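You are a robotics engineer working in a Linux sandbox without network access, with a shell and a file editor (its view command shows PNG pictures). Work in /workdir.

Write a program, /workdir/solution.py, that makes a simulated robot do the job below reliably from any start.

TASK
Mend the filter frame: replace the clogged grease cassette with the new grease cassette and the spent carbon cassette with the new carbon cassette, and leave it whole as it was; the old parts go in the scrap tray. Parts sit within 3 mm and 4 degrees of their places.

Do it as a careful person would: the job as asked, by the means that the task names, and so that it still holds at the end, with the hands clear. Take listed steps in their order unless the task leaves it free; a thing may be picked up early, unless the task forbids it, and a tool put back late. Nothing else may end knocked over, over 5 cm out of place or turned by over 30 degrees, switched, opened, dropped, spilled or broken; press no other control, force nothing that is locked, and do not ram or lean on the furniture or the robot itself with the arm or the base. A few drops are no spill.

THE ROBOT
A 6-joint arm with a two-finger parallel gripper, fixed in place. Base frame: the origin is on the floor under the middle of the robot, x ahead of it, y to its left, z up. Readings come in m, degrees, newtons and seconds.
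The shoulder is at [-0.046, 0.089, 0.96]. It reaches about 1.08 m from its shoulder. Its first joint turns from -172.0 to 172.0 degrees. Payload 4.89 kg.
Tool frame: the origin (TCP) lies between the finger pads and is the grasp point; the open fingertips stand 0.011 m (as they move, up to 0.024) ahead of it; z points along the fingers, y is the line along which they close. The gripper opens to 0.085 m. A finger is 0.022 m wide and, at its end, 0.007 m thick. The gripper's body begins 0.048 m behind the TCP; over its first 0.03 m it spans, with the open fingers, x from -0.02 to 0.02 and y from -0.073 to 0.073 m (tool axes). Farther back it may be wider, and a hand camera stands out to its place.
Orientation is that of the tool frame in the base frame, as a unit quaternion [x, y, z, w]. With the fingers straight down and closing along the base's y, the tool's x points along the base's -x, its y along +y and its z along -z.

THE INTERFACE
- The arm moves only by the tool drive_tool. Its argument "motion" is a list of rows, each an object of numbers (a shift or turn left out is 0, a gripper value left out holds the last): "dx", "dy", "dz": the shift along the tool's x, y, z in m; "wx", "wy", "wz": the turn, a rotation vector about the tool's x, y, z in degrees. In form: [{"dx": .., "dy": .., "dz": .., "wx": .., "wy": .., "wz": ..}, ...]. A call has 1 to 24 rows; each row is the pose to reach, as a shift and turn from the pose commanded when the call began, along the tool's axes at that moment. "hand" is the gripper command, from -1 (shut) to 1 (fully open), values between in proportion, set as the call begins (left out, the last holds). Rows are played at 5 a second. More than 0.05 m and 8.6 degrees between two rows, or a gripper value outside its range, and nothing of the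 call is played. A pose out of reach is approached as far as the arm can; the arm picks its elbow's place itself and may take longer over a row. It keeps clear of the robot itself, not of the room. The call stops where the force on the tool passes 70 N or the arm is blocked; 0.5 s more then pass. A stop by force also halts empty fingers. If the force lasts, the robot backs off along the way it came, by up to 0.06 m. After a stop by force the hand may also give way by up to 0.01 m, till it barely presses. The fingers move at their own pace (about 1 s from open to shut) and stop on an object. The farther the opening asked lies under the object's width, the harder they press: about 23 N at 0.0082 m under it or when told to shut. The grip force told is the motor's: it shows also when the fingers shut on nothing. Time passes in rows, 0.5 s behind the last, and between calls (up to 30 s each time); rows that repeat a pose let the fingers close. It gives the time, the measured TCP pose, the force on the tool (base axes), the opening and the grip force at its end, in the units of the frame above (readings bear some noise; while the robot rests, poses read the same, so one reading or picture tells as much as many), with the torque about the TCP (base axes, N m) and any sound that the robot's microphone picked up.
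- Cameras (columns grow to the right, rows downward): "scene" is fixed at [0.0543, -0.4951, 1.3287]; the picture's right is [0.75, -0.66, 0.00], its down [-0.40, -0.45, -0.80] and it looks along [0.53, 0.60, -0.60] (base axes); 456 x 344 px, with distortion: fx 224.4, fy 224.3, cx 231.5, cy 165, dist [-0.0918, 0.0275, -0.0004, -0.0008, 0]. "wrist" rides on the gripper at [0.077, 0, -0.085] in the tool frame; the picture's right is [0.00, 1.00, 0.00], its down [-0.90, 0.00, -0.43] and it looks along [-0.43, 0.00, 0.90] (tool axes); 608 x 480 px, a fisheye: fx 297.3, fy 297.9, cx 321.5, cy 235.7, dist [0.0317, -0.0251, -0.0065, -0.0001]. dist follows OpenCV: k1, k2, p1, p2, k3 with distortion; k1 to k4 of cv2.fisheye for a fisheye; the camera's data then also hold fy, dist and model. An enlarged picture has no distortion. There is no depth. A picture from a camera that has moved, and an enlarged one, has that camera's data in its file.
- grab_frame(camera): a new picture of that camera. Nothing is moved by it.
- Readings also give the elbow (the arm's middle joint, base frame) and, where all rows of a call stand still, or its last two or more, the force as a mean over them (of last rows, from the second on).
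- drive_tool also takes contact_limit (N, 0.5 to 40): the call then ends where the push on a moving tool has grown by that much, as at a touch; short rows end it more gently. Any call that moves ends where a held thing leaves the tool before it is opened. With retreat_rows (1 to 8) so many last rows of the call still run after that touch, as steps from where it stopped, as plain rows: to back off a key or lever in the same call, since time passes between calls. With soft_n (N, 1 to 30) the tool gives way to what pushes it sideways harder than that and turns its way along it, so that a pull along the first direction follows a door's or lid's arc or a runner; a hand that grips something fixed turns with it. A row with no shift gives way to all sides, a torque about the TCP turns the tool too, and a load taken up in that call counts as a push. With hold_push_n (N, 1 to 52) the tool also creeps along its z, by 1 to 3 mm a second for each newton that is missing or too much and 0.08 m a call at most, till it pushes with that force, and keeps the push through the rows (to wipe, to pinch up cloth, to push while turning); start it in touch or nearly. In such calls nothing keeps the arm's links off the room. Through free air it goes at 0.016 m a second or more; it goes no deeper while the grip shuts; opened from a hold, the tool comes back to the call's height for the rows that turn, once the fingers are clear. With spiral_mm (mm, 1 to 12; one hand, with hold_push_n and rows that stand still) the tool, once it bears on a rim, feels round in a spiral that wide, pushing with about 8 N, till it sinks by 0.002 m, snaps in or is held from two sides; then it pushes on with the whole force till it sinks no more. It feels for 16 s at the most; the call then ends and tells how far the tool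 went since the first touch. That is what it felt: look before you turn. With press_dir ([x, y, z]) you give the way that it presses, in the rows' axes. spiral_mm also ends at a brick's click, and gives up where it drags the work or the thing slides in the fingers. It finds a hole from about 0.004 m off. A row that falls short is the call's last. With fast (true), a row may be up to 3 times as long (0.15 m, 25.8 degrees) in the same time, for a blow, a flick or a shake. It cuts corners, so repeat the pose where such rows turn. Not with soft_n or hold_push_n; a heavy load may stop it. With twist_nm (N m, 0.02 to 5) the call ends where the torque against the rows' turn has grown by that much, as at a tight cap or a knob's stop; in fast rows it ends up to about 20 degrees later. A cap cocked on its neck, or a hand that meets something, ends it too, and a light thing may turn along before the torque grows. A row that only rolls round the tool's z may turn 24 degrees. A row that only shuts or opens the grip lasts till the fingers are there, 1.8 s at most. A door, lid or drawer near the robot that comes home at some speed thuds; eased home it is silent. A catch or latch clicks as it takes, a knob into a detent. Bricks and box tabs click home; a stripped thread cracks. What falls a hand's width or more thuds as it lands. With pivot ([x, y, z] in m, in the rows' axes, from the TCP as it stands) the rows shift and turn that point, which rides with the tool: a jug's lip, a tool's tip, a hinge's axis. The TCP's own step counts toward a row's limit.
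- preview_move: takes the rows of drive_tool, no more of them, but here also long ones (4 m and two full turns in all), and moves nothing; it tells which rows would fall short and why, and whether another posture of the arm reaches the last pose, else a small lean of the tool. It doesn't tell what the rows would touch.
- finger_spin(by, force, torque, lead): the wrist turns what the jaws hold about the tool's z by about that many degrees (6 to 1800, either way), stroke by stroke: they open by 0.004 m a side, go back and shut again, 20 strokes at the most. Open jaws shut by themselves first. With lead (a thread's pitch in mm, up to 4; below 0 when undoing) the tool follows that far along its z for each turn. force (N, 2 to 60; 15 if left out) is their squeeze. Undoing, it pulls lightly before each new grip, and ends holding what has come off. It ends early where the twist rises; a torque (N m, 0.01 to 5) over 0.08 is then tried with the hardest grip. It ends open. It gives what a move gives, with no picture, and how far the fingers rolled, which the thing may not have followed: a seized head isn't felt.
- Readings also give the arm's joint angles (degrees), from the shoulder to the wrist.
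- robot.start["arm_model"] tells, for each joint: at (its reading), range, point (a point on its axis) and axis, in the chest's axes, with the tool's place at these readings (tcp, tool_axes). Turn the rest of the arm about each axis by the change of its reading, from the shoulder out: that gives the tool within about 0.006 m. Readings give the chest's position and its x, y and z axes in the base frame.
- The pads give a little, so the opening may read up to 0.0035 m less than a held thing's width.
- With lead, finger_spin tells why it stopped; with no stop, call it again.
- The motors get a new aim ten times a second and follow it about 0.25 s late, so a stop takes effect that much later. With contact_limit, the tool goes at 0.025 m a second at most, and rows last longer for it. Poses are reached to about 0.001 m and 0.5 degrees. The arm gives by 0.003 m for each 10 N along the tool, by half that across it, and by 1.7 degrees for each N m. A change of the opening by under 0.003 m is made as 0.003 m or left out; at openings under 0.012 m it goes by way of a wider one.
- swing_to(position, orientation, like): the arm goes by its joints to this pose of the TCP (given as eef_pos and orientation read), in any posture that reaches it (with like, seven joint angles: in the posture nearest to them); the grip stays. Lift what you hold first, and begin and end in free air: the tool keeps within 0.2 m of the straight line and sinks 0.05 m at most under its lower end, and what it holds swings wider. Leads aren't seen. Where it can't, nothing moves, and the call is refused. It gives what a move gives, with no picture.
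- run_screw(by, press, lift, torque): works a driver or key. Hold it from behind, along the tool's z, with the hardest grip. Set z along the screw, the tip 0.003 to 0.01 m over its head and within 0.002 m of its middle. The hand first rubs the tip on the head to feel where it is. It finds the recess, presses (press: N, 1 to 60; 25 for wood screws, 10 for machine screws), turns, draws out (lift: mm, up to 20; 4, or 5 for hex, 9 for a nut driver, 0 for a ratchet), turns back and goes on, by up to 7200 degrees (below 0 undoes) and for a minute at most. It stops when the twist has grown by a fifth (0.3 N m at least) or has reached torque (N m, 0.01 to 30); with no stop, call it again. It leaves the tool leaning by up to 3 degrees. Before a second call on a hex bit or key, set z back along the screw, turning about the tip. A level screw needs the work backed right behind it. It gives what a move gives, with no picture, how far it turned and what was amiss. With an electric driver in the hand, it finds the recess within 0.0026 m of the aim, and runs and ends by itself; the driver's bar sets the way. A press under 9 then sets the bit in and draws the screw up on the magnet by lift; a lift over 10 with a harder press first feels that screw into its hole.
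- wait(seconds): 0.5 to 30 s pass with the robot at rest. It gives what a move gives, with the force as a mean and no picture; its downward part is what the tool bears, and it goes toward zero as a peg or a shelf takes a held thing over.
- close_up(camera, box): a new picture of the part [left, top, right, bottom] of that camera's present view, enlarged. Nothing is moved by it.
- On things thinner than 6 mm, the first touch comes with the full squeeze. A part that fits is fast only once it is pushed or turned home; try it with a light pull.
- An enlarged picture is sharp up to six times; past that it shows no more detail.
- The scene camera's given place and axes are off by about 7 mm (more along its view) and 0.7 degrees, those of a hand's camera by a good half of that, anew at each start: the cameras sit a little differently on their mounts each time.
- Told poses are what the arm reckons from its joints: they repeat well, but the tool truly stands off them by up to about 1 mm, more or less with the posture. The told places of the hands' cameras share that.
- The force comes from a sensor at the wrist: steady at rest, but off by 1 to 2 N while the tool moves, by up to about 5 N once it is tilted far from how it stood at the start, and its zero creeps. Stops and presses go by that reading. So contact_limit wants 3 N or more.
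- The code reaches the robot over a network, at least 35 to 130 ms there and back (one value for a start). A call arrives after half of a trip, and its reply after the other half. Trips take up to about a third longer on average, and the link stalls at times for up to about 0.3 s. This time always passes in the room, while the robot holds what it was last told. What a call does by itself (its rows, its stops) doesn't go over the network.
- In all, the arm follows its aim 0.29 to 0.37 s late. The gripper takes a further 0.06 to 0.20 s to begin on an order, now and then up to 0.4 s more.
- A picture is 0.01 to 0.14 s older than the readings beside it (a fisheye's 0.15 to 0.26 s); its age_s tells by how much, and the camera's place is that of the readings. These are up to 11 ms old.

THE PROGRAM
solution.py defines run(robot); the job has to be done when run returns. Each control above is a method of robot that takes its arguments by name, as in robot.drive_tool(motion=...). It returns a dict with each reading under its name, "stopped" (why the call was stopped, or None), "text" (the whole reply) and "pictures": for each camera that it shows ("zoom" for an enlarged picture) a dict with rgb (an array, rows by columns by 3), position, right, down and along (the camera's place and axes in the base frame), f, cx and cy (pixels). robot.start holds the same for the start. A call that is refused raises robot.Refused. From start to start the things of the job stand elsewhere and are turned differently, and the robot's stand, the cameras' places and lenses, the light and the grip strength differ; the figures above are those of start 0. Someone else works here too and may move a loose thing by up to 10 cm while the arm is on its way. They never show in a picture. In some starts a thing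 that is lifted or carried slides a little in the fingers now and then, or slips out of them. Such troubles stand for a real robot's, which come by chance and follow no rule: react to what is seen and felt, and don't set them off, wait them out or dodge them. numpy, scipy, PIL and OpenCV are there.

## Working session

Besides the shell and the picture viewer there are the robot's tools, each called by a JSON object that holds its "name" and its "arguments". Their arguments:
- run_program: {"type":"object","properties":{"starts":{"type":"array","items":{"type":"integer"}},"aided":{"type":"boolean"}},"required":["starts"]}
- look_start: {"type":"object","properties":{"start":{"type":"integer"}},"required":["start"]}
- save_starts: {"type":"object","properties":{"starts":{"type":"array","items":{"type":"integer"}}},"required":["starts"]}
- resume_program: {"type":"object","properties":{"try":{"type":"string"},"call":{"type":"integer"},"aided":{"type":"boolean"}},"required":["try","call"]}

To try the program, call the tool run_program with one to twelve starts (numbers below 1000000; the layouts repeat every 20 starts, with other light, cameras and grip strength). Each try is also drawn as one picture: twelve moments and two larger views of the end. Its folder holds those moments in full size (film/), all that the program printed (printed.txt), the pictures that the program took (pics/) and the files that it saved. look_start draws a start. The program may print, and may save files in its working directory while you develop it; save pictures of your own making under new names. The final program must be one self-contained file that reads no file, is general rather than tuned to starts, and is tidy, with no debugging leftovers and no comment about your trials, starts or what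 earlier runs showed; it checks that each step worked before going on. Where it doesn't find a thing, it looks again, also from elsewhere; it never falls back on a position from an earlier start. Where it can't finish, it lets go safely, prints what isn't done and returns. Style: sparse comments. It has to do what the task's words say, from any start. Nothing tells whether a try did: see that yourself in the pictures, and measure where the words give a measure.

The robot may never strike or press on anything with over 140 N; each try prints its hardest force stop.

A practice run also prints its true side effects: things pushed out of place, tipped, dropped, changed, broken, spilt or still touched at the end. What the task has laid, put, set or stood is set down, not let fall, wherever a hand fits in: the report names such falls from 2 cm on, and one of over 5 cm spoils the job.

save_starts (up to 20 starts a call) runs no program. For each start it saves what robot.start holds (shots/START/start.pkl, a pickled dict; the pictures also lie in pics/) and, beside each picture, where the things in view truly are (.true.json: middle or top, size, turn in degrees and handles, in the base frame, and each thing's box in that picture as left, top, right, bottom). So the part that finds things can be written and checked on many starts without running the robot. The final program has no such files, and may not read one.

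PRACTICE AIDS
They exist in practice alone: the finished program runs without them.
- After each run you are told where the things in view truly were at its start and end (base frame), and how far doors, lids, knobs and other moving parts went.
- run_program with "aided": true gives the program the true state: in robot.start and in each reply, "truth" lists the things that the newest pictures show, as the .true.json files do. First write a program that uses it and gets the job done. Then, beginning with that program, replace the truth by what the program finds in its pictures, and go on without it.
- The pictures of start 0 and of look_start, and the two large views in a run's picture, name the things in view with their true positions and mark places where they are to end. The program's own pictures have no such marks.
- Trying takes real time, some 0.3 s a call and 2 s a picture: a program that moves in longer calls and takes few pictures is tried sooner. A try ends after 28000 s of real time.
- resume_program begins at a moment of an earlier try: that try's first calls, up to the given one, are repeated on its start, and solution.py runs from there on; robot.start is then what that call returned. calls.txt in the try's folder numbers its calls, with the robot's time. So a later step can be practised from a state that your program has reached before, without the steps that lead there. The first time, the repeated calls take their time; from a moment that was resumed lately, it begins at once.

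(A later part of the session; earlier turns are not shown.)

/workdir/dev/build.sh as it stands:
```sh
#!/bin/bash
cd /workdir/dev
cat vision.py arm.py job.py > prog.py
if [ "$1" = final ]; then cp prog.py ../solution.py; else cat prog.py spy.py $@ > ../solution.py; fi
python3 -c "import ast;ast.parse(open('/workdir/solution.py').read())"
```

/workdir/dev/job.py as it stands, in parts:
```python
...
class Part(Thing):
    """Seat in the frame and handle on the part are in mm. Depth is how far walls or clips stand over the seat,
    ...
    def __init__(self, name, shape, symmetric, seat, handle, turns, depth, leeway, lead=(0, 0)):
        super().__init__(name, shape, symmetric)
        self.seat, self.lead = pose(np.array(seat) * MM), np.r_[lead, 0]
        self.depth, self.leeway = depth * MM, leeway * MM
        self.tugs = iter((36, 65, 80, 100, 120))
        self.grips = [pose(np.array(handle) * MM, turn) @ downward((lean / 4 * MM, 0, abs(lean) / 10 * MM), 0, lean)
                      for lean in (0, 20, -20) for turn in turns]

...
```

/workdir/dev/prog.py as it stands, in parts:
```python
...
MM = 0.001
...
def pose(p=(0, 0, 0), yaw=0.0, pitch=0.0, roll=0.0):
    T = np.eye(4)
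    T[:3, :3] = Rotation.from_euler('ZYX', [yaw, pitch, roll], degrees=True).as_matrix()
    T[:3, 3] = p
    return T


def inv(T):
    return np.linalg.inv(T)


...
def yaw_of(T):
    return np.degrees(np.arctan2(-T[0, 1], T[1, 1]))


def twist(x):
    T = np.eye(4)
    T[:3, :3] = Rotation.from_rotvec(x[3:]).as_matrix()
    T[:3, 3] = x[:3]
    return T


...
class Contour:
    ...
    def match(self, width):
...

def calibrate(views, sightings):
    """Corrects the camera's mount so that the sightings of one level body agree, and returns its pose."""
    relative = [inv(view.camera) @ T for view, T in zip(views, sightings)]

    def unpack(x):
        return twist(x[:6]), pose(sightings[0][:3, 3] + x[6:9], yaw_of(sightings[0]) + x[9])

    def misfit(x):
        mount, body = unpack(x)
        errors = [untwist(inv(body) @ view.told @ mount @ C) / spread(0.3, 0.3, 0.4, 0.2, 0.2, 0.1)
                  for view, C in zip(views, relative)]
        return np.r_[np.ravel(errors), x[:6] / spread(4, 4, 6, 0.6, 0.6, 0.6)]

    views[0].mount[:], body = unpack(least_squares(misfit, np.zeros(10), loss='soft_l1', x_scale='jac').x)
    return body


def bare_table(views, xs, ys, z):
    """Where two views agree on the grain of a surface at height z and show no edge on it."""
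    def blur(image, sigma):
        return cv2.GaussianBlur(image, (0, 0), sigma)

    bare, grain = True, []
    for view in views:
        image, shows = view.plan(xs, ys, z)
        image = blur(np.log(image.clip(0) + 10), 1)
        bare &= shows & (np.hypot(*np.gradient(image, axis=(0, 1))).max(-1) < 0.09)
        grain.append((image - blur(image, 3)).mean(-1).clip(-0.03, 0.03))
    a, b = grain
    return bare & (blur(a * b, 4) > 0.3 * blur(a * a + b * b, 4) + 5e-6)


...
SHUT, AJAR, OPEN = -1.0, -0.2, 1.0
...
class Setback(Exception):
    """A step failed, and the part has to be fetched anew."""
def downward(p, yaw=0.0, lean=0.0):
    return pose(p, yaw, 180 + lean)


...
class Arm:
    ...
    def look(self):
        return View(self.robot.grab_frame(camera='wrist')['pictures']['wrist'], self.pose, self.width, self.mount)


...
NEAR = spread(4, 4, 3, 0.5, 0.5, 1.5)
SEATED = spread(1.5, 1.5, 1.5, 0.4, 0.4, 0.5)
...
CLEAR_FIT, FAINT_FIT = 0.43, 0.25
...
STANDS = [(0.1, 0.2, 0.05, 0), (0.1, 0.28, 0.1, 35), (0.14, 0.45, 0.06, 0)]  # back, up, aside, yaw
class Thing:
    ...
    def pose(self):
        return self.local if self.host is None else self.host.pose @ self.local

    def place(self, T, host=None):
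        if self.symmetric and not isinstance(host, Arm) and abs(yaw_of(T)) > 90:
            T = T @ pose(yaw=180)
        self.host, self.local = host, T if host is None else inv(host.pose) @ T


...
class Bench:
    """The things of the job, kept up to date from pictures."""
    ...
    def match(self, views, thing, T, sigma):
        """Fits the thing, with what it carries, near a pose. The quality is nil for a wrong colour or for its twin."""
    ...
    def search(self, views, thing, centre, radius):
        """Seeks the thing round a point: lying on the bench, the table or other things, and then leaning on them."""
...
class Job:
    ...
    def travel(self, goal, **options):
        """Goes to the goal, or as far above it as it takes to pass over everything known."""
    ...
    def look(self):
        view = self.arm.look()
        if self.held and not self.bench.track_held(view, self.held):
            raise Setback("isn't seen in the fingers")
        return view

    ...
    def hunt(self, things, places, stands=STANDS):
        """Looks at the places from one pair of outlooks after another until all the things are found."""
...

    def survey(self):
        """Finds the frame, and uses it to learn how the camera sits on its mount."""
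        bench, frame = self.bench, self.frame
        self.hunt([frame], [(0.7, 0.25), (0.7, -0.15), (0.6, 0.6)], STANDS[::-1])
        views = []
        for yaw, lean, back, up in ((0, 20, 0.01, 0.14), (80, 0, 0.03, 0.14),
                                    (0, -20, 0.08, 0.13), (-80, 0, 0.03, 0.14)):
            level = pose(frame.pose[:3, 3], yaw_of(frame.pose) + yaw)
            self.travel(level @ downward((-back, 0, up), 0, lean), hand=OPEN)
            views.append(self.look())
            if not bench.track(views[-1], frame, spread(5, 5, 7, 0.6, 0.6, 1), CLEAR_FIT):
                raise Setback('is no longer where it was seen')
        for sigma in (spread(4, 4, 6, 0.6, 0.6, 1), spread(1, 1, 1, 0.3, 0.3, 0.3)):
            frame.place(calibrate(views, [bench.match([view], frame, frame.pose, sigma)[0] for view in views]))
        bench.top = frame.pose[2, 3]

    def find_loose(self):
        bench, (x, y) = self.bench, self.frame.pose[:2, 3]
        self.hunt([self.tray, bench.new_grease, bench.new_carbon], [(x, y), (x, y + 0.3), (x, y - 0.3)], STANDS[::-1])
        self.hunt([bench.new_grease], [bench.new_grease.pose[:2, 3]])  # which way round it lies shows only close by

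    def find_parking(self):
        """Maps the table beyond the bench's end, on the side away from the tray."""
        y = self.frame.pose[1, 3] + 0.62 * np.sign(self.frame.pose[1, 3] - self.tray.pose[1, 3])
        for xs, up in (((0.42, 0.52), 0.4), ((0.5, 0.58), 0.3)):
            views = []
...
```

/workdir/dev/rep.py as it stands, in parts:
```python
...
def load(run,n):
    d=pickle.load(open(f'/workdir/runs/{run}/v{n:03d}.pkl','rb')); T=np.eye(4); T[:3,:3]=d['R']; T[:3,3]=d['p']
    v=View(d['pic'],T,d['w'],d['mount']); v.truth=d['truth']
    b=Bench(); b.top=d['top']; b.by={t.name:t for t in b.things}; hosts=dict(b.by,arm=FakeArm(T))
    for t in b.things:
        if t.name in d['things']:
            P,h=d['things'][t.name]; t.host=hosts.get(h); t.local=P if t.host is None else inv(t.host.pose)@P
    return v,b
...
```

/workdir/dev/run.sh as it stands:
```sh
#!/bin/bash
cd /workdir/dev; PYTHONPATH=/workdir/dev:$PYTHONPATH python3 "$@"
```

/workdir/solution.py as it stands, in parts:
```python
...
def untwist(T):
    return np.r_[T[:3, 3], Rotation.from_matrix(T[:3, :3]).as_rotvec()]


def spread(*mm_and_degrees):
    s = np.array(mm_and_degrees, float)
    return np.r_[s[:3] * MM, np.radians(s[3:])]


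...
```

```bash
cd /workdir; cp dev/final_v5.py solution.py; python3 dev/summ.py 035; awk '/STEP 0 /,/STEP 1 /' runs/035_start145835/log.txt | grep -v drive | cut -c1-170 | head -70
```

```text
035_start145835 END real 875 s cpu 45 s Fmax 7 fifr=0.59 re=0.65 H:re=0.46 H:gr=0.52 sctr=0.70 H:spca=0.61 spca=0.61 H:clgr=0.59 clgr=0.58 negr=0.79 H:negr=0.76 neca=0.70 H:neca=0.59 gr=0.75
    3:L97 Setback won't come free; I9; 10:L317 lost track filter frame 0.35; I10; I11; I12; I12; I13; I13; I13; I14; I15; I15; I16
035_start91544 END real 678 s cpu 37 s Fmax 3 fifr=0.75 H:re=0.57 H:gr=0.60 sctr=0.66 H:spca=0.64 spca=0.60 H:clgr=0.62 clgr=0.59 negr=0.80 H:negr=0.76 neca=0.72 H:neca=0.60 gr=0.71 re=0.69
    I9; I10; I11; I12; I13; I14
STEP 0 call 0
> survey
  > hunt
    #2 picture v001 [559.4 189.7 1200.3 y-179.77 p-0.11 r180.00]
    #4 picture v002 [559.4 310.3 1200.6 y-179.77 p-0.11 r180.00]
    > search filter frame
      cand q 0.77/0.77 [721.6 172.5 763.2 y4.26 p0.17 r-0.47]
      cand q 0.63/0.63 [721.6 172.5 763.0 y-175.77 p-0.25 r0.50]
      cand q 0.48/0.48 [766.2 133.9 759.1 y94.60 p0.35 r0.06]
      cand q 0.34/0.34 [766.8 133.8 758.0 y-85.29 p-0.19 r0.10]
      cand q 0.33/0.33 [748.4 174.5 763.3 y4.28 p-0.10 r-0.41]
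      cand q 0.42/0.42 [760.5 216.3 757.6 y-85.76 p0.04 r0.11]
    search filter frame True [721.6 172.5 763.2 y4.26 p0.17 r-0.47] TRUE [0.751, 0.183] y4.0 tilt 0 z0.752 2.3s
  #6 picture v003 [711.3 171.5 903.5 y-175.78 p-19.94 r179.84]
  fit white q 0.83 d [6.9 2.8 3.7 0.1 0.1 0.2] [728.3 175.8 766.9 y4.45 p0.28 r-0.39]
  track filter frame True [728.3 175.8 766.9 y4.45 p0.28 r-0.39] TRUE [0.751, 0.183] y4.0 tilt 0 z0.752 0.2s
  #8 picture v004 [725.0 145.3 907.4 y-95.51 p-0.09 r179.76]
  fit white q 0.81 d [11.3 -6.1 -3.1 -0.  -0.4 -0.2] [740.0 170.6 763.8 y4.26 p-0.15 r-0.40]
  track filter frame True [740.0 170.6 763.8 y4.26 p-0.15 r-0.40] TRUE [0.751, 0.183] y4.0 tilt 0 z0.752 0.2s
  #10 picture v005 [659.7 164.5 894.2 y-175.88 p20.16 r-179.73]
  fit white q 0.72 d [-19.6   5.7  -4.9  -0.1   0.8  -0. ] [720.1 174.8 758.8 y4.22 p0.61 r-0.47]
  track filter frame True [720.1 174.8 758.8 y4.22 p0.61 r-0.47] TRUE [0.751, 0.183] y4.0 tilt 0 z0.752 0.2s
  #12 picture v006 [712.2 203.4 899.6 y104.22 p0.09 r179.93]
  fit white q 0.80 d [ 6.3 16.5  5.2  0.5 -0.1  0. ] [725.2 191.8 763.8 y4.26 p0.55 r-0.01]
  track filter frame True [725.2 191.8 763.8 y4.26 p0.55 r-0.01] TRUE [0.751, 0.183] y4.0 tilt 0 z0.752 0.2s
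  fit white q 0.19 d [ 1.8  1.7  3.1 -0.2 -0.1  0.2] [726.9 193.7 766.9 y4.46 p0.41 r-0.20]
  REJECTED colour/twin
  fit white q 0.39 d [10.3 -9.2 -6.2  0.  -0.1  0.2] [736.1 183.4 757.5 y4.41 p0.46 r0.04]
  fit white q 0.42 d [ -2.1  -8.8 -13.7  -0.3  -0.2   0.1] [723.7 182.9 750.1 y4.31 p0.37 r-0.29]
  fit white q 0.83 d [0. 0. 0. 0. 0. 0.] [725.3 191.8 763.8 y4.26 p0.56 r0.02]
  fit white q 0.39 d [-1.2 -3.1 -2.6 -0.2 -0.1  0. ] [730.1 185.7 752.2 y3.92 p-0.06 r-0.22]
  fit white q 0.30 d [ 3.5  0.8  3.  -0.  -0.2 -0.1] [734.5 189.9 757.8 y3.84 p-0.23 r-0.03]
  REJECTED colour/twin
  fit white q 0.45 d [-2.4 -4.3 -2.3 -0.5 -0.4 -0.2] [729.0 184.5 752.5 y3.75 p-0.43 r-0.49]
  fit white q 0.81 d [ 0.3 -1.3  3.1 -0.2  0.1 -0.1] [731.4 187.6 757.9 y3.80 p0.08 r-0.18]
STEP 1 call 12
```

```bash
cd /workdir; cmp solution.py dev/final_v5.py && echo same; cat > dev/t14.py <<'EOF'
from rep import *
import glob,re
# mounts found in earlier runs
for d in sorted(glob.glob('/workdir/runs/0[23]*/state01.pkl')):
    s=pickle.load(open(d,'rb')); x=untwist(s['mount'])/spread(1,1,1,1,1,1)
    print(d.split('/')[-2], x.round(1), '%.1f'%(s['top']*1000))
EOF
dev/run.sh t14.py | awk '!seen[$1]++' | tail -50
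```

```text
same
021_start2 [-4.1  1.1 -5.   0.1 -0.1  0.1] 753.0
021_start4 [ 0.3  3.1 10.5 -0.3  0.3  0.1] 752.5
021_start5 [5.3 0.9 2.9 0.3 0.2 0.1] 753.4
021_start8 [-3.7 -1.  -2.7 -0.2 -0.1  0.1] 752.8
022_start10 [ 1.7 -0.1 12.   0.6  0.2 -0.2] 753.7
022_start2 [-3.9  1.3 -5.4  0.1 -0.2  0.2] 753.4
022_start4 [ 0.1  3.2 10.3 -0.4  0.4  0.2] 752.6
022_start6 [ 1.1 -2.4  4.8  0.4  0.1 -0.1] 753.0
024_start20 [ 0.2 -4.9  0.4 -0.4  0.1  0.4] 752.8
024_start21 [-1.7  1.5 -2.2 -0.2 -0.1  0. ] 752.2
024_start23 [ 1.6 -1.2  1.4  0.1  0.5  0. ] 753.2
024_start24 [ 2.3  0.  -3.5  0.1 -0.2 -0. ] 752.2
024_start27 [-0.6 -0.4  2.1 -0.1 -0.2 -0.3] 752.6
024_start29 [ 3.1  1.7  6.1 -0.  -0.   0.1] 753.0
024_start31 [ 2.   4.8  8.1  0.1 -0.1  0.1] 752.2
024_start32 [ 4.9 -1.1  5.4 -0.   0.1  0.1] 752.8
025_start22 [ 1.2  1.3 -1.3  0.3  0.5  0.3] 752.6
025_start33 [-3.3  4.2 -0.3 -0.1 -0.3  0. ] 753.2
025_start34 [ 1.8  2.4  0.4  0.3  0.2 -0.3] 753.0
025_start35 [-0.7  2.7 -3.3  0.2 -0.1  0.2] 752.7
025_start36 [-1.4 -2.   0.   0.3 -0.   0.1] 753.1
025_start38 [ 4.9 -1.1 -0.1  0.1  0.   0. ] 752.5
025_start39 [ 0.5 -2.8 -2.7  0.1 -0.   0.5] 753.4
025_start40 [-3.6 -2.8 -2.2 -0.5  0.1  0.1] 752.7
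025_start41 [-1.1 -0.4 -1.   0.2  0.2  0.1] 752.2
025_start49 [-3.6  4.   6.7 -0.   0.5  0. ] 752.1
028_start42 [-3.6 -1.5  3.2  0.1 -0.3  0.1] 752.5
028_start43 [-0.4 -3.5  5.1 -0.1 -0.   0.3] 752.6
028_start45 [-3.8 -0.8  0.4 -0.2 -0.1 -0. ] 753.0
028_start47 [-3.2 -1.5  0.3  0.  -0.  -0.3] 752.7
028_start48 [ 3.   0.5 -7.2  0.2  0.1 -0.1] 752.4
028_start56 [ 0.3  0.8  4.2  0.  -0.2 -0. ] 752.8
028_start57 [ 0.1 -0.4  7.8 -0.2 -0.1  0.5] 752.8
028_start58 [ 1.3 -0.5  2.6  0.2 -0.1  0. ] 752.7
030_start104 [ 2.8 -1.  -4.5  0.1  0.5  0.2] 752.3
030_start106 [-0.8 -1.4 -9.7 -0.5 -0.1  0. ] 753.1
035_start145835 [ 8.3 -0.6 11.6 -0.1  0.1  1.1] 750.4
035_start91544 [-1.2 -1.5  3.1  0.3 -0.1  0. ] 752.3
```

```bash
cd /workdir/dev; python3 - <<'EOF'
def sub(fn,pairs):
    s=open(fn).read()
    for a,b in pairs:
        assert s.count(a)==1,(fn,a)
        s=s.replace(a,b)
    open(fn,'w').write(s)
s=open('vision.py').read()
old=s[s.index("def calibrate("):s.index("def bare_table(")]
new='''def calibrate(views, sightings):
    """Corrects the camera's mount so that the poses of one level body, as seen from the camera, agree.

    Returns the body's pose and how far the worst sighting still lies from it."""
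    first = views[0].told @ sightings[0]

    def unpack(x):
        return twist(x[:6]), pose(first[:3, 3] + x[6:9], yaw_of(first) + x[9])

    def errors(mount, body):
        return np.array([untwist(inv(body) @ view.told @ mount @ T) for view, T in zip(views, sightings)])

    def misfit(x):
        return np.r_[np.ravel(errors(*unpack(x)) / spread(0.3, 0.3, 0.4, 0.2, 0.2, 0.1)),
                     x[:6] / spread(4, 4, 6, 0.6, 0.6, 0.6)]

    mount, body = unpack(least_squares(misfit, np.zeros(10), loss='soft_l1', x_scale='jac').x)
    views[0].mount[:] = mount
    return body, np.abs(errors(mount, body)[:, :3]).max()


'''
sub('vision.py',[(old,new)])
s=open('job.py').read()
old=s[s.index("    def survey("):s.index("    def find_loose(")]
new='''    def survey(self):
        """Finds the frame, and uses it to learn how the camera sits on its mount."""
        frame, views, sightings = self.frame, [], []

        def sighting(view, *sigmas):
            T, quality = max((self.bench.match([view], frame, frame.pose, s) for s in sigmas), key=lambda r: r[1])
            if quality < CLEAR_FIT:
                raise Setback('is no longer where it was seen')
            return inv(view.camera) @ T

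        self.hunt([frame], [(0.7, 0.25), (0.7, -0.15), (0.6, 0.6)], STANDS[::-1])
        for yaw, lean, back, up in ((0, 20, 0.01, 0.14), (80, 0, 0.03, 0.14),
                                    (0, -20, 0.08, 0.13), (-80, 0, 0.03, 0.14)):
            level = pose(frame.pose[:3, 3], yaw_of(frame.pose) + yaw)
            self.travel(level @ downward((-back, 0, up), 0, lean), hand=OPEN)
            views.append(self.look())
            sightings.append(sighting(views[-1], *(spread(s, s, s, 0.6, 0.6, 1) for s in (4, 7, 10))))
            frame.place(calibrate(views, sightings)[0])
        body, doubt = calibrate(views, [sighting(view, SEATED, NEAR) for view in views])
        if doubt > 2.5 * MM:
            raise Setback("isn't seen at the same place from all sides")
        frame.place(body)
        self.bench.top = body[2, 3]

'''
sub('job.py',[(old,new)])
EOF
cat vision.py arm.py job.py > prog.py
cat > t15.py <<'EOF'
from rep import *
import prog,glob,sys
rng=np.random.default_rng(int(sys.argv[1])); amp=float(sys.argv[2])
runs=sorted(glob.glob('/workdir/runs/02[458]*')+glob.glob('/workdir/runs/03[05]*'))
doubts=[]; _c=prog.calibrate
def cal(v,s):
    r=_c(v,s); doubts.append(r[1]); return r
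prog.calibrate=cal
out=[]
for d in runs:
    run=d.split('/')[-1]; old=pickle.load(open(d+'/state01.pkl','rb'))
    M=old['mount'] if '145835' not in run else np.eye(4)
    E=twist(rng.choice([-1,1],6)*rng.uniform(.6,1,6)*spread(11,11,18,.7,.7,.7)*amp) if amp and '145835' not in run else M
    mount=np.eye(4); vs=[]
    for n in range(1,7):
        v,_=load(run,n); v.told=v.told@M@inv(E); v.mount=mount; vs.append(v)
    job=Job.__new__(Job); job.bench=Bench(); job.frame=job.bench.frame; job.travel=lambda *a,**k:None
    it=iter(vs); job.look=lambda:next(it); t=time.time()
    try:
        job.survey(); e=untwist(inv(E)@mount)/spread(1,1,1,1,1,1)
        out.append((np.abs(e[:3]).max(),doubts[-1]*1000))
        if np.abs(e[:3]).max()>0.8 or doubts[-1]>0.0012: print(run,'dmount',e.round(1),'doubt %.1f top %.1f %.1fs'%(doubts[-1]*1000,job.bench.top*1000,time.time()-t))
    except (Setback,StopIteration) as s: print(run,'FAIL',repr(s),(untwist(E)/spread(1,1,1,1,1,1)).round(1))
print(len(out),'of',len(runs),'median/max doubt',np.median([o[1] for o in out]).round(2),np.max([o[1] for o in out]).round(2))
EOF
(./run.sh t15.py 0 0 > /tmp/a.txt 2>&1 & ./run.sh t15.py 1 1 > /tmp/b.txt 2>&1; wait); cat /tmp/a.txt; echo; cat /tmp/b.txt
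```

```text
035_start145835 dmount [ 5.1  3.8 15.5 -0.3  0.3  0.4] doubt 0.2 top 752.0 9.5s
30 of 30 median/max doubt 0.23 0.62

024_start23 dmount [-1.3  0.3 -0.1  0.1  0.3 -0.3] doubt 0.2 top 753.3 9.8s
024_start27 dmount [ 0.8 -0.1 -0.  -0.  -0.2  0.2] doubt 0.1 top 752.7 18.0s
024_start32 dmount [ 0.8 -0.2  0.2 -0.  -0.2  0.3] doubt 0.2 top 752.6 10.7s
025_start33 dmount [ 1.1  0.  -0.2 -0.  -0.2  0.2] doubt 0.2 top 753.4 17.2s
025_start34 dmount [ 0.8  0.2 -0.   0.  -0.2  0.2] doubt 0.3 top 753.0 10.2s
025_start38 dmount [ 1.1 -0.   0.1 -0.  -0.2  0.3] doubt 0.1 top 752.4 10.5s
025_start40 dmount [-1.3 -0.3  0.  -0.1  0.3 -0.2] doubt 0.3 top 752.8 9.4s
028_start42 dmount [ 0.8 -0.2  0.  -0.  -0.2 -0.1] doubt 0.2 top 752.5 17.1s
028_start56 dmount [ 1.1 -0.1  0.  -0.  -0.2  0.3] doubt 0.6 top 752.7 8.5s
035_start145835 dmount [ 5.1  3.8 15.5 -0.3  0.3  0.4] doubt 0.2 top 752.0 5.8s
30 of 30 median/max doubt 0.25 0.66
```

```bash
cd /workdir; cat > dev/t16.py <<'EOF'
import glob,re,sys
import numpy as np
# frame shift across each tug
for d in sorted(sum([glob.glob('/workdir/runs/'+a+'*') for a in sys.argv[1:]],[])):
    try: L=open(d+'/log.txt').read().split('\n')
    except OSError: continue
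    last=None; pend=None; out=[]
    for l in L:
        m=re.search(r'track filter frame True \[(\S+) (\S+) \S+ y(\S+)',l)
        if m:
            p=np.array([float(x) for x in m.groups()])
            if pend is not None and last is not None: out.append('%s:%.1fmm/%.1f'%(pend,np.hypot(*(p-last)[:2]),abs(p-last)[2]))
            pend=None; last=p
        if "'fast': True" in l:
            g=re.search(r' w \S+ (\S+)',l)[1]; pend=('pop' if 'pop' in l else 'HELD')+('+thud' if 'thud' in l else '')
    print(d.split('/')[-1],g if out else '',' '.join(out))
EOF
python3 dev/t16.py 025 026 027 028 030 035
```

```text
025_start22  
025_start33  
025_start34  
025_start35  
025_start36  
025_start38  
025_start39  
025_start40  
025_start41  
025_start49  Traceback (most recent call last):
  File "/workdir/dev/t16.py", line 15, in <module>
    g=re.search(r' w \S+ (\S+)',l)[1]; pend=('pop' if 'pop' in l else 'HELD')+('+thud' if 'thud' in l else '')
      ~~~~~~~~~~~~~~~~~~~~~~~~~~~~^^^
TypeError: 'NoneType' object is not subscriptable
```

```bash
cd /workdir; cmp solution.py dev/final_v5.py && echo same; grep -c "def sighting" dev/job.py; sed -i "s/if \"'fast': True\" in l:/if \"'fast': True\" in l and ' w ' in l:/" dev/t16.py; python3 dev/t16.py 026 027 028 030 035; grep -h "fast'" runs/027_start36/log.txt runs/035_start145835/log.txt | cut -c1-170
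```

```text
same
1
026_start36  
027_start36 29.5 pop:0.5mm/0.0
028_start42 29.3 HELD:0.6mm/0.0 pop:0.6mm/0.1 HELD:0.1mm/0.0
028_start43 27.8 HELD:0.8mm/0.1 pop:0.4mm/0.1
028_start45 35.7 pop:0.8mm/0.1 pop:0.5mm/0.2 HELD:0.4mm/0.0
028_start47 26.9 pop:0.4mm/0.0 pop:0.6mm/0.1
028_start48 23.3 HELD:0.6mm/0.1 pop:0.4mm/0.1 HELD:0.1mm/0.0 HELD:0.4mm/0.1
028_start56 33.7 HELD:0.4mm/0.1 pop:0.5mm/0.2
028_start57 43.0 pop:0.1mm/0.1 HELD:1.7mm/0.0 pop:0.1mm/0.2
028_start58 44.1 pop:0.3mm/0.1 HELD:0.3mm/0.1
030_start104 41.9 pop:0.1mm/0.0 pop:0.4mm/0.1
030_start106 22.6 pop:0.3mm/0.1 pop:0.3mm/0.1
035_start145835 29.6 pop:3.6mm/0.5 pop:7.0mm/0.4 pop:1.4mm/0.0 pop:1.2mm/0.3
035_start91544 36.9 pop:0.3mm/0.1 pop:0.1mm/0.0
    #30 drive 4 {'fast': True} t 62.0 [0.59, 0.2963, 0.8353] F [0.5, 0.0, 0.1] T [0.0, 0.09, 0.02] w 0.012 28.5 pop 
    #49 drive 4 {'fast': True} t 95.3 [0.6035, 0.4259, 0.8359] F [0.1, 0.0, -0.6] T [-0.01, 0.01, 0.02] w 0.012 29.5 pop 
    #34 drive 4 {'fast': True} t 73.5 [0.7377, 0.1196, 0.8312] F [-0.7, -2.4, -5.0] T [0.32, -0.04, 0.03] w 0.0115 29.9 snap 
    #52 drive 4 {'fast': True} t 102.2 [0.7407, 0.1234, 0.8351] F [0.2, -0.7, 0.4] T [0.1, 0.01, 0.0] w 0.012 29.8 pop 
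    #71 drive 4 {'fast': True} t 139.6 [0.7337, 0.2522, 0.8347] F [-1.1, 0.0, 0.3] T [0.0, -0.17, 0.0] w 0.012 29.7 pop 
      #359 drive 4 {'fast': True} t 617.9 [0.7434, 0.1261, 0.8348] F [0.4, 0.4, 0.4] T [-0.07, 0.04, -0.02] w 0.012 29.7 pop 
      #394 drive 4 {'fast': True} t 673.4 [0.7409, 0.2553, 0.8346] F [-0.6, -0.5, 0.5] T [0.05, -0.1, 0.0] w 0.012 29.6 pop 
```

```bash
cd /workdir/dev; cp job.py job_v6.py; cp vision.py vision_v6.py; cat > only5.py <<'EOF'

_ONLY = 5
_pinit = Part.__init__
def _pinit2(s, *a, **k):
    _pinit(s, *a, **k); s.tugs = iter((55, 70, 85, 100, 120))
Part.__init__ = _pinit2
_fetch = Job.fetch
def _fetch2(s, part, goal):
    return _fetch(s, part, goal)
EOF
./build.sh only5.py; tail -5 ../solution.py
```

```text
    _pinit(s, *a, **k); s.tugs = iter((55, 70, 85, 100, 120))
Part.__init__ = _pinit2
_fetch = Job.fetch
def _fetch2(s, part, goal):
    return _fetch(s, part, goal)
```

{"name": "run_program", "arguments": {"starts": [145835,107,115,48207,999980,57,36], "aided": true}}

```text
start 145835: the program ran to its end; ended at 142 s after 63 calls; force stops 0; side effects: none; picture: runs/036_start145835/film.png
truly, at the start (base frame, m): filter frame middle [0.751, 0.183, 0.792], turned -86.0 degrees; new grease cassette middle [0.637, -0.113, 0.771], turned -89.0 degrees; new carbon cassette middle [0.82, -0.109, 0.767], turned -89.0 degrees; backing grid middle [0.741, 0.247, 0.779], turned -86.0 degrees; backing grid middle [0.75, 0.118, 0.779], turned -86.0 degrees; wire retainer middle [0.731, 0.247, 0.795], turned -86.0 degrees; wire retainer middle [0.74, 0.117, 0.795], turned -86.0 degrees; clogged grease cassette middle [0.736, 0.182, 0.775], turned -86.0 degrees; spent carbon cassette middle [0.746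, 0.182, 0.776], turned -86.0 degrees; scrap top [0.727, 0.499, 0.756], turned -89.0 degrees; scrap tray middle [0.727, 0.499, 0.772], turned -89.0 degrees
truly, at the end (base frame, m): filter frame middle [0.751, 0.183, 0.792], turned -86.0 degrees; wire retainer middle [0.504, -0.554, 0.761], turned -90.0 degrees; wire retainer middle [0.48, -0.656, 0.761], turned -90.0 degrees; impeller middle [0.679, -0.595, 0.758], turned -90.0 degrees; impeller thumb nut middle [0.779, -0.54, 0.754], turned -90.0 degrees; fan motor middle [0.723, -0.735, 0.77], turned -90.0 degrees; fan housing middle [0.874, -0.675, 0.785], turned -90.0 degrees
The filter frame is mended.

start 107: the program ran to its end; ended at 145 s after 63 calls; force stops 0; side effects: none; picture: runs/036_start107/film.png
truly, at the start (base frame, m): filter frame middle [0.665, 0.198, 0.792], turned -93.0 degrees; new grease cassette middle [0.593, -0.132, 0.771], turned 95.0 degrees; new carbon cassette middle [0.83, -0.126, 0.767], turned 6.0 degrees; backing grid middle [0.662, 0.264, 0.779], turned -93.0 degrees; backing grid middle [0.655, 0.134, 0.779], turned -93.0 degrees; wire retainer middle [0.652, 0.264, 0.795], turned -93.0 degrees; wire retainer middle [0.645, 0.134, 0.795], turned -93.0 degrees; clogged grease cassette middle [0.649, 0.199, 0.775], turned -93.0 degrees; spent carbon cassette middle [0.659, 0.199, 0.776], turned -93.0 degrees; scrap top [0.722, 0.518, 0.756], turned -90.0 degrees; brown work board middle [0.721, 0.213, 0.746], turned -90.0 degrees
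truly, at the end (base frame, m): new grease cassette middle [0.593, -0.132, 0.771], turned 95.0 degrees; new carbon cassette middle [0.83, -0.126, 0.767], turned 6.0 degrees; wire retainer middle [0.468, -0.385, 0.761], turned -90.0 degrees; wire retainer middle [0.504, -0.502, 0.761], turned -90.0 degrees; scrap top [0.722, 0.518, 0.756], turned -90.0 degrees; impeller middle [0.679, -0.545, 0.758], turned -90.0 degrees; impeller thumb nut middle [0.779, -0.49, 0.754], turned -90.0 degrees
The filter frame is mended.

start 115: the program ran to its end; ended at 145 s after 63 calls; force stops 0; side effects: none; picture: runs/036_start115/film.png
truly, at the start (base frame, m): filter frame middle [0.751, 0.183, 0.792], turned -86.0 degrees; new grease cassette middle [0.637, -0.113, 0.771], turned -89.0 degrees; new carbon cassette middle [0.82, -0.109, 0.767], turned -89.0 degrees; backing grid middle [0.741, 0.248, 0.779], turned -86.0 degrees; backing grid middle [0.75, 0.118, 0.779], turned -86.0 degrees; wire retainer middle [0.731, 0.247, 0.795], turned -86.0 degrees; wire retainer middle [0.74, 0.117, 0.795], turned -86.0 degrees; clogged grease cassette middle [0.736, 0.182, 0.775], turned -86.0 degrees; spent carbon cassette middle [0.746, 0.183, 0.776], turned -86.0 degrees; scrap top [0.727, 0.499, 0.756], turned -89.0 degrees
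truly, at the end (base frame, m): filter frame middle [0.751, 0.183, 0.792], turned -86.0 degrees; new grease cassette middle [0.637, -0.113, 0.771], turned -89.0 degrees; new carbon cassette middle [0.82, -0.109, 0.767], turned -89.0 degrees; backing grid middle [0.741, 0.248, 0.779], turned -86.0 degrees; backing grid middle [0.75, 0.118, 0.779], turned -86.0 degrees; wire retainer middle [0.507, -0.55, 0.761], turned -90.0 degrees; wire retainer middle [0.467, -0.745, 0.761], turned -90.0 degrees; clogged grease cassette middle [0.735, 0.182, 0.775], turned -86.0 degrees; spent carbon cassette middle [0.745, 0.183, 0.776], turned -86.0 degrees; scrap top [0.727, 0.499, 0.756], turned -89.0 degrees; impeller middle [0.679, -0.595, 0.758], turned -90.0 degrees; impeller thumb nut middle [0.779, -0.54, 0.754], turned -90.0 degrees; fan motor middle [0.723, -0.735, 0.77], turned -90.0 degrees; fan housing middle [0.874, -0.675, 0.785], turned -90.0 degrees
The filter frame is mended.

start 48207: the program ran to its end; ended at 140 s after 63 calls; force stops 0; side effects: none; picture: runs/036_start48207/film.png
truly, at the start (base frame, m): filter frame middle [0.665, 0.198, 0.792], turned -93.0 degrees; new grease cassette middle [0.593, -0.132, 0.771], turned 95.0 degrees; new carbon cassette middle [0.83, -0.126, 0.767], turned 6.0 degrees; backing grid middle [0.662, 0.264, 0.779], turned -93.0 degrees; backing grid middle [0.655, 0.134, 0.779], turned -93.0 degrees; wire retainer middle [0.652, 0.264, 0.795], turned -93.0 degrees; wire retainer middle [0.645, 0.134, 0.795], turned -93.0 degrees; clogged grease cassette middle [0.649, 0.199, 0.775], turned -93.0 degrees; spent carbon cassette middle [0.659, 0.199, 0.776], turned -93.0 degrees;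 scrap top [0.722, 0.518, 0.756], turned -90.0 degrees; scrap tray middle [0.722, 0.518, 0.772], turned -90.0 degrees
truly, at the end (base frame, m): filter frame middle [0.665, 0.198, 0.792], turned -93.0 degrees; new grease cassette middle [0.593, -0.132, 0.771], turned 95.0 degrees; new carbon cassette middle [0.83, -0.126, 0.767], turned 6.0 degrees; wire retainer middle [0.472, -0.383, 0.761], turned -90.0 degrees; wire retainer middle [0.507, -0.5, 0.761], turned -90.0 degrees; scrap top [0.722, 0.518, 0.756], turned -90.0 degrees; impeller middle [0.679, -0.545, 0.758], turned -90.0 degrees; impeller thumb nut middle [0.779, -0.49, 0.754], turned -90.0 degrees; fan motor middle [0.723, -0.685, 0.77], turned -90.0 degrees
The filter frame is mended.

start 999980: the program ran to its end; ended at 178 s after 81 calls; force stops 0; side effects: none; picture: runs/036_start999980/film.png
truly, at the start (base frame, m): filter frame middle [0.802, 0.231, 0.792], turned -86.0 degrees; new grease cassette middle [0.61, -0.049, 0.771], turned -92.0 degrees; new carbon cassette middle [0.793, -0.056, 0.767], turned -92.0 degrees; backing grid middle [0.792, 0.296, 0.779], turned -86.0 degrees; backing grid middle [0.801, 0.166, 0.779], turned -86.0 degrees; wire retainer middle [0.782, 0.295, 0.795], turned -86.0 degrees; wire retainer middle [0.791, 0.165, 0.795], turned -86.0 degrees; clogged grease cassette middle [0.786, 0.23, 0.775], turned -86.0 degrees; spent carbon cassette middle [0.796, 0.231, 0.776], turned -86.0 degrees; scrap top [0.739, 0.556, 0.756], turned -92.0 degrees; brown work board middle [0.727, 0.251, 0.746], turned -92.0 degrees
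truly, at the end (base frame, m): filter frame middle [0.8, 0.236, 0.792], turned -86.0 degrees; new grease cassette middle [0.61, -0.049, 0.771], turned -92.0 degrees; new carbon cassette middle [0.793, -0.056, 0.767], turned -92.0 degrees; backing grid middle [0.79, 0.3, 0.779], turned -86.0 degrees; backing grid middle [0.799, 0.17, 0.779], turned -86.0 degrees; wire retainer middle [0.507, -0.499, 0.761], turned -90.0 degrees; wire retainer middle [0.48, -0.603, 0.761], turned -90.0 degrees; clogged grease cassette middle [0.784, 0.235, 0.775], turned -86.0 degrees; spent carbon cassette middle [0.794, 0.235, 0.776], turned -86.0 degrees; scrap top [0.739, 0.556, 0.756], turned -92.0 degrees; impeller middle [0.679, -0.545, 0.758], turned -90.0 degrees; impeller thumb nut middle [0.779, -0.49, 0.754], turned -90.0 degrees; fan motor middle [0.723, -0.685, 0.77], turned -90.0 degrees; fan housing middle [0.874, -0.625, 0.785], turned -90.0 degrees
the left retainer won't come free
The filter frame is mended.

start 57: the program ran to its end; ended at 141 s after 63 calls; force stops 0; side effects: none; picture: runs/036_start57/film.png
truly, at the start (base frame, m): filter frame middle [0.624, 0.247, 0.792], turned -90.0 degrees; new grease cassette middle [0.587, -0.066, 0.771], turned -90.0 degrees; new carbon cassette middle [0.823, -0.121, 0.767], turned 9.0 degrees; backing grid middle [0.618, 0.312, 0.779], turned -90.0 degrees; backing grid middle [0.618, 0.182, 0.779], turned -90.0 degrees; wire retainer middle [0.608, 0.312, 0.795], turned -90.0 degrees; wire retainer middle [0.608, 0.182, 0.795], turned -90.0 degrees; clogged grease cassette middle [0.608, 0.247, 0.775], turned -90.0 degrees; spent carbon cassette middle [0.618, 0.247, 0.776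], turned -90.0 degrees; scrap top [0.692, 0.544, 0.756], turned -90.0 degrees
truly, at the end (base frame, m): filter frame middle [0.623, 0.247, 0.792], turned -90.0 degrees; new grease cassette middle [0.587, -0.066, 0.771], turned -90.0 degrees; new carbon cassette middle [0.823, -0.121, 0.767], turned 9.0 degrees; backing grid middle [0.618, 0.312, 0.779], turned -90.0 degrees; backing grid middle [0.617, 0.182, 0.779], turned -90.0 degrees; wire retainer middle [0.427, -0.377, 0.761], turned -90.0 degrees; wire retainer middle [0.453, -0.499, 0.761], turned -90.0 degrees; clogged grease cassette middle [0.607, 0.247, 0.775], turned -90.0 degrees; spent carbon cassette middle [0.617, 0.247, 0.776], turned -90.0 degrees; scrap top [0.692, 0.544, 0.756], turned -90.0 degrees; impeller middle [0.629, -0.545, 0.758], turned -90.0 degrees; impeller thumb nut middle [0.729, -0.49, 0.754], turned -90.0 degrees; fan motor middle [0.673, -0.685, 0.77], turned -90.0 degrees
The filter frame is mended.

start 36: the program ran to its end; ended at 141 s after 63 calls; force stops 0; side effects: none; picture: runs/036_start36/film.png
truly, at the start (base frame, m): filter frame middle [0.612, 0.36, 0.792], turned -96.0 degrees; new grease cassette middle [0.535, 0.077, 0.771], turned -89.0 degrees; new carbon cassette middle [0.718, 0.079, 0.767], turned -89.0 degrees; backing grid middle [0.612, 0.425, 0.779], turned -96.0 degrees; backing grid middle [0.599, 0.296, 0.779], turned -96.0 degrees; wire retainer middle [0.602, 0.426, 0.795], turned -96.0 degrees; wire retainer middle [0.59, 0.297, 0.795], turned -96.0 degrees; clogged grease cassette middle [0.596, 0.362, 0.775], turned -96.0 degrees; spent carbon cassette middle [0.606, 0.361, 0.776], turned -96.0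 degrees; scrap top [0.631, 0.688, 0.756], turned -89.0 degrees; brown work board middle [0.636, 0.383, 0.746], turned -89.0 degrees
truly, at the end (base frame, m): filter frame middle [0.612, 0.36, 0.792], turned -96.0 degrees; new grease cassette middle [0.535, 0.077, 0.771], turned -89.0 degrees; new carbon cassette middle [0.718, 0.079, 0.767], turned -89.0 degrees; wire retainer middle [0.419, -0.228, 0.761], turned -90.0 degrees; wire retainer middle [0.402, -0.335, 0.761], turned -90.0 degrees; clogged grease cassette middle [0.596, 0.362, 0.775], turned -96.0 degrees; impeller middle [0.579, -0.395, 0.758], turned -90.0 degrees; impeller thumb nut middle [0.679, -0.34, 0.754], turned -90.0 degrees
The filter frame is mended.
```

```bash
cd /workdir; cp dev/final_v5.py solution.py; python3 dev/t16.py 036; grep -h "fast': True} t" runs/036_*/log.txt | cut -c1-150
```

```text
036_start107 35.5 pop:0.5mm/0.1
036_start115 33.3 pop:0.6mm/0.1
036_start145835 29.6 pop:0.1mm/0.0
036_start36 29.0 pop:0.3mm/0.0
036_start48207 37.7 pop:0.5mm/0.1
036_start57 42.8 HELD:1.1mm/0.3
036_start999980 24.5 pop:0.8mm/0.2 HELD:1.0mm/0.2
    #34 drive 4 {'fast': True} t 84.6 [0.645, 0.1333, 0.8348] F [-0.7, -0.2, -0.7] T [0.04, -0.08, 0.04] w 0.0115 34.5 pop 
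    #53 drive 4 {'fast': True} t 121.6 [0.6528, 0.2641, 0.8344] F [-0.2, 0.2, -0.7] T [-0.01, -0.04, 0.04] w 0.0115 35.5 pop 
    #34 drive 4 {'fast': True} t 83.0 [0.7397, 0.1162, 0.8354] F [-0.3, 0.5, -0.3] T [-0.08, -0.03, 0.0] w 0.012 33.7 pop 
    #53 drive 4 {'fast': True} t 120.3 [0.7307, 0.2471, 0.8345] F [0.5, -0.9, 0.3] T [0.13, 0.07, 0.01] w 0.012 33.3 pop 
    #34 drive 4 {'fast': True} t 82.0 [0.7392, 0.1173, 0.8343] F [0.2, -0.5, 0.4] T [0.07, 0.0, -0.01] w 0.0115 30.0 pop 
    #53 drive 4 {'fast': True} t 117.9 [0.7306, 0.247, 0.8339] F [0.1, -0.5, 0.4] T [0.05, 0.01, 0.01] w 0.012 29.6 pop 
    #34 drive 4 {'fast': True} t 85.1 [0.5905, 0.2967, 0.8344] F [-0.1, -0.3, -0.6] T [0.04, 0.0, 0.01] w 0.012 29.0 pop 
    #53 drive 4 {'fast': True} t 118.7 [0.6032, 0.4261, 0.835] F [0.7, 0.4, -0.3] T [-0.06, 0.08, 0.02] w 0.012 29.0 pop 
    #34 drive 4 {'fast': True} t 83.5 [0.6455, 0.1341, 0.8346] F [-0.1, 0.1, -0.2] T [-0.01, -0.02, 0.01] w 0.012 37.9 pop 
    #53 drive 4 {'fast': True} t 118.2 [0.6526, 0.2644, 0.8347] F [-0.1, 0.2, 0.1] T [-0.03, -0.03, 0.02] w 0.0115 37.7 pop 
    #34 drive 4 {'fast': True} t 82.8 [0.6073, 0.1823, 0.8343] F [0.2, 0.0, 0.1] T [0.0, 0.05, 0.02] w 0.0116 42.6  
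    #53 drive 4 {'fast': True} t 118.6 [0.6074, 0.3128, 0.8349] F [0.1, -0.2, 0.5] T [0.03, 0.01, 0.02] w 0.0119 42.8 pop 
    #34 drive 4 {'fast': True} t 86.3 [0.7905, 0.1658, 0.8352] F [-0.7, 0.4, 0.2] T [-0.05, -0.13, 0.02] w 0.012 24.9 pop 
    #53 drive 4 {'fast': True} t 123.2 [0.78, 0.2961, 0.8345] F [0.0, 1.3, -6.0] T [-0.13, -0.08, 0.16] w 0.012 25.1 snap 
    #71 drive 4 {'fast': True} t 152.4 [0.7802, 0.2966, 0.8354] F [-0.5, 0.6, -0.3] T [-0.1, -0.09, 0.02] w 0.012 24.5 pop 
```

```bash
cd /workdir; sed -i 's/self.tugs = iter((36, 65, 80, 100, 120))/self.tugs = iter((55, 70, 85, 100, 120))/' dev/job.py; cat > dev/t17.py <<'EOF'
import glob,re,sys
n=0; quiet=0
for d in sorted(sum([glob.glob('/workdir/runs/'+a+'*') for a in sys.argv[1:]],[])):
    try: L=open(d+'/log.txt').read().split('\n')
    except OSError: continue
    for k,l in enumerate(L):
        if l.strip()=='> is_fast':
            n+=1; j=k+1; seq=[]
            pre=[x for x in L[k-3:k] if ' drive ' in x][-1:]
            while ' drive ' in L[j] and len(L[j])-len(L[j].lstrip())>len(l)-len(l.lstrip()): seq.append(L[j]); j+=1
            f=lambda x:'%.1f:%s%s'%(float(re.search(r'\[\S+ \S+ (\S+)\] F',x)[1])*1000,re.search(r' F \[\S+ \S+ (\S+)\]',x)[1],''.join('*'+w for w in ('snap','pop','thud') if ' '+w in x))
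            if seq: print(d.split('/')[-1],' '.join(map(f,pre)),'|',' '.join(map(f,seq)),'=>',L[j].strip()[:10])
            else: quiet+=1
print(n,'checks,',quiet,'by sound alone')
EOF
python3 dev/t17.py 024 025 027 028 030 035
```

```text
035_start145835 826.7:4.8 | 827.4:1.2 831.4:0.6 827.3:1.0 => #302 drive
035_start145835 826.2:2.6 | 830.1:0.8 827.5:4.0 => #310 drive
035_start145835 818.2:2.8 | 821.6:-0.1 819.6:2.7 => #369 drive
57 checks, 54 by sound alone
```

```bash
cd /workdir; grep -E "#3[2-6] " runs/036_start57/log.txt | cut -c1-170; echo; for d in runs/028_start42 runs/028_start56 runs/028_start58 runs/028_start43; do grep -B1 -A1 "fast': True} t" $d/log.txt | grep drive | awk '{printf "%s%s ", $1, ($NF ~ /pop|snap|thud/ ? "*"$NF : "")} END {print ""}'; done; grep -rh "heard" runs/*/printed.txt | sort | uniq -c | head
```

```text
    #32 drive 10 {'contact_limit': 6} t 79.7 [0.607, 0.1818, 0.8187] F [-0.1, 0.0, 0.1] T [0.0, -0.02, 0.02] w 0.0343 0.1  
    #33 drive 1 {'hand': -1.0} t 81.3 [0.607, 0.1818, 0.8189] F [-0.7, -0.5, 1.5] T [-0.03, 0.06, 0.04] w 0.0116 42.8 pop 
    #34 drive 4 {'fast': True} t 82.8 [0.6073, 0.1823, 0.8343] F [0.2, 0.0, 0.1] T [0.0, 0.05, 0.02] w 0.0116 42.6  
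    #35 drive 5  t 84.5 [0.6074, 0.1822, 0.8535] F [-0.3, 0.2, -0.7] T [-0.03, -0.04, -0.01] w 0.0116 42.5  
  #36 drive 16  t 88.4 [0.6066, -0.2531, 0.8559] F [0.2, 0.5, -0.2] T [-0.06, 0.05, 0.0] w 0.0116 43.0  

#33*pop #34 #35 #52 #53*pop #54 #559 #560 #561 
#33*pop #34 #35 #52 #53*pop #54 
#33 #34*pop #35 #90*pop #91 #92 
#33*pop #34 #35 #113 #114*pop #115 
      1 heard: snap
      1 pull t 17.7 [0.6079 0.3124 0.8202] cmd [0.608 0.312 0.82 ] F [-0.2 -0.3 -0.8] T [0.04, -0.01, 0.02] w 0.012 25.6 None {'heard': 'pop'}
      1 push t 41.7 [0.608  0.312  0.8187] cmd [0.608 0.312 0.811] F [-5.4 -1.3 16.9] T [-0.1, 0.15, 0.02] w 0.0115 26.4 None {'heard': 'snap'}
      1 retainer_a lift t 26.0 [0.6084 0.3121 0.848 ] cmd [0.608 0.312 0.848] F [-0.1  0.3 -0.9] T [-0.04, 0.0, 0.0] w 0.012 25.5 None {'heard': 'pop'}
      1 retainer_b lift t 68.5 [0.6073 0.1831 0.8472] cmd [0.608 0.182 0.848] F [ 0.  -0.4 -0.9] T [0.07, 0.01, 0.02] w 0.0115 25.7 None {'heard': 'pop'}
```

```bash
cd /workdir/dev; ./build.sh final; cp ../solution.py final_v6.py; diff final_v5.py final_v6.py | grep -c '^[<>]'; grep -n "tugs = " final_v6.py; awk 'length>120' final_v6.py; grep -n "truth\|pickle\|open(\|_ONLY" final_v6.py
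```

```text
46
623:        self.tugs = iter((55, 70, 85, 100, 120))
```

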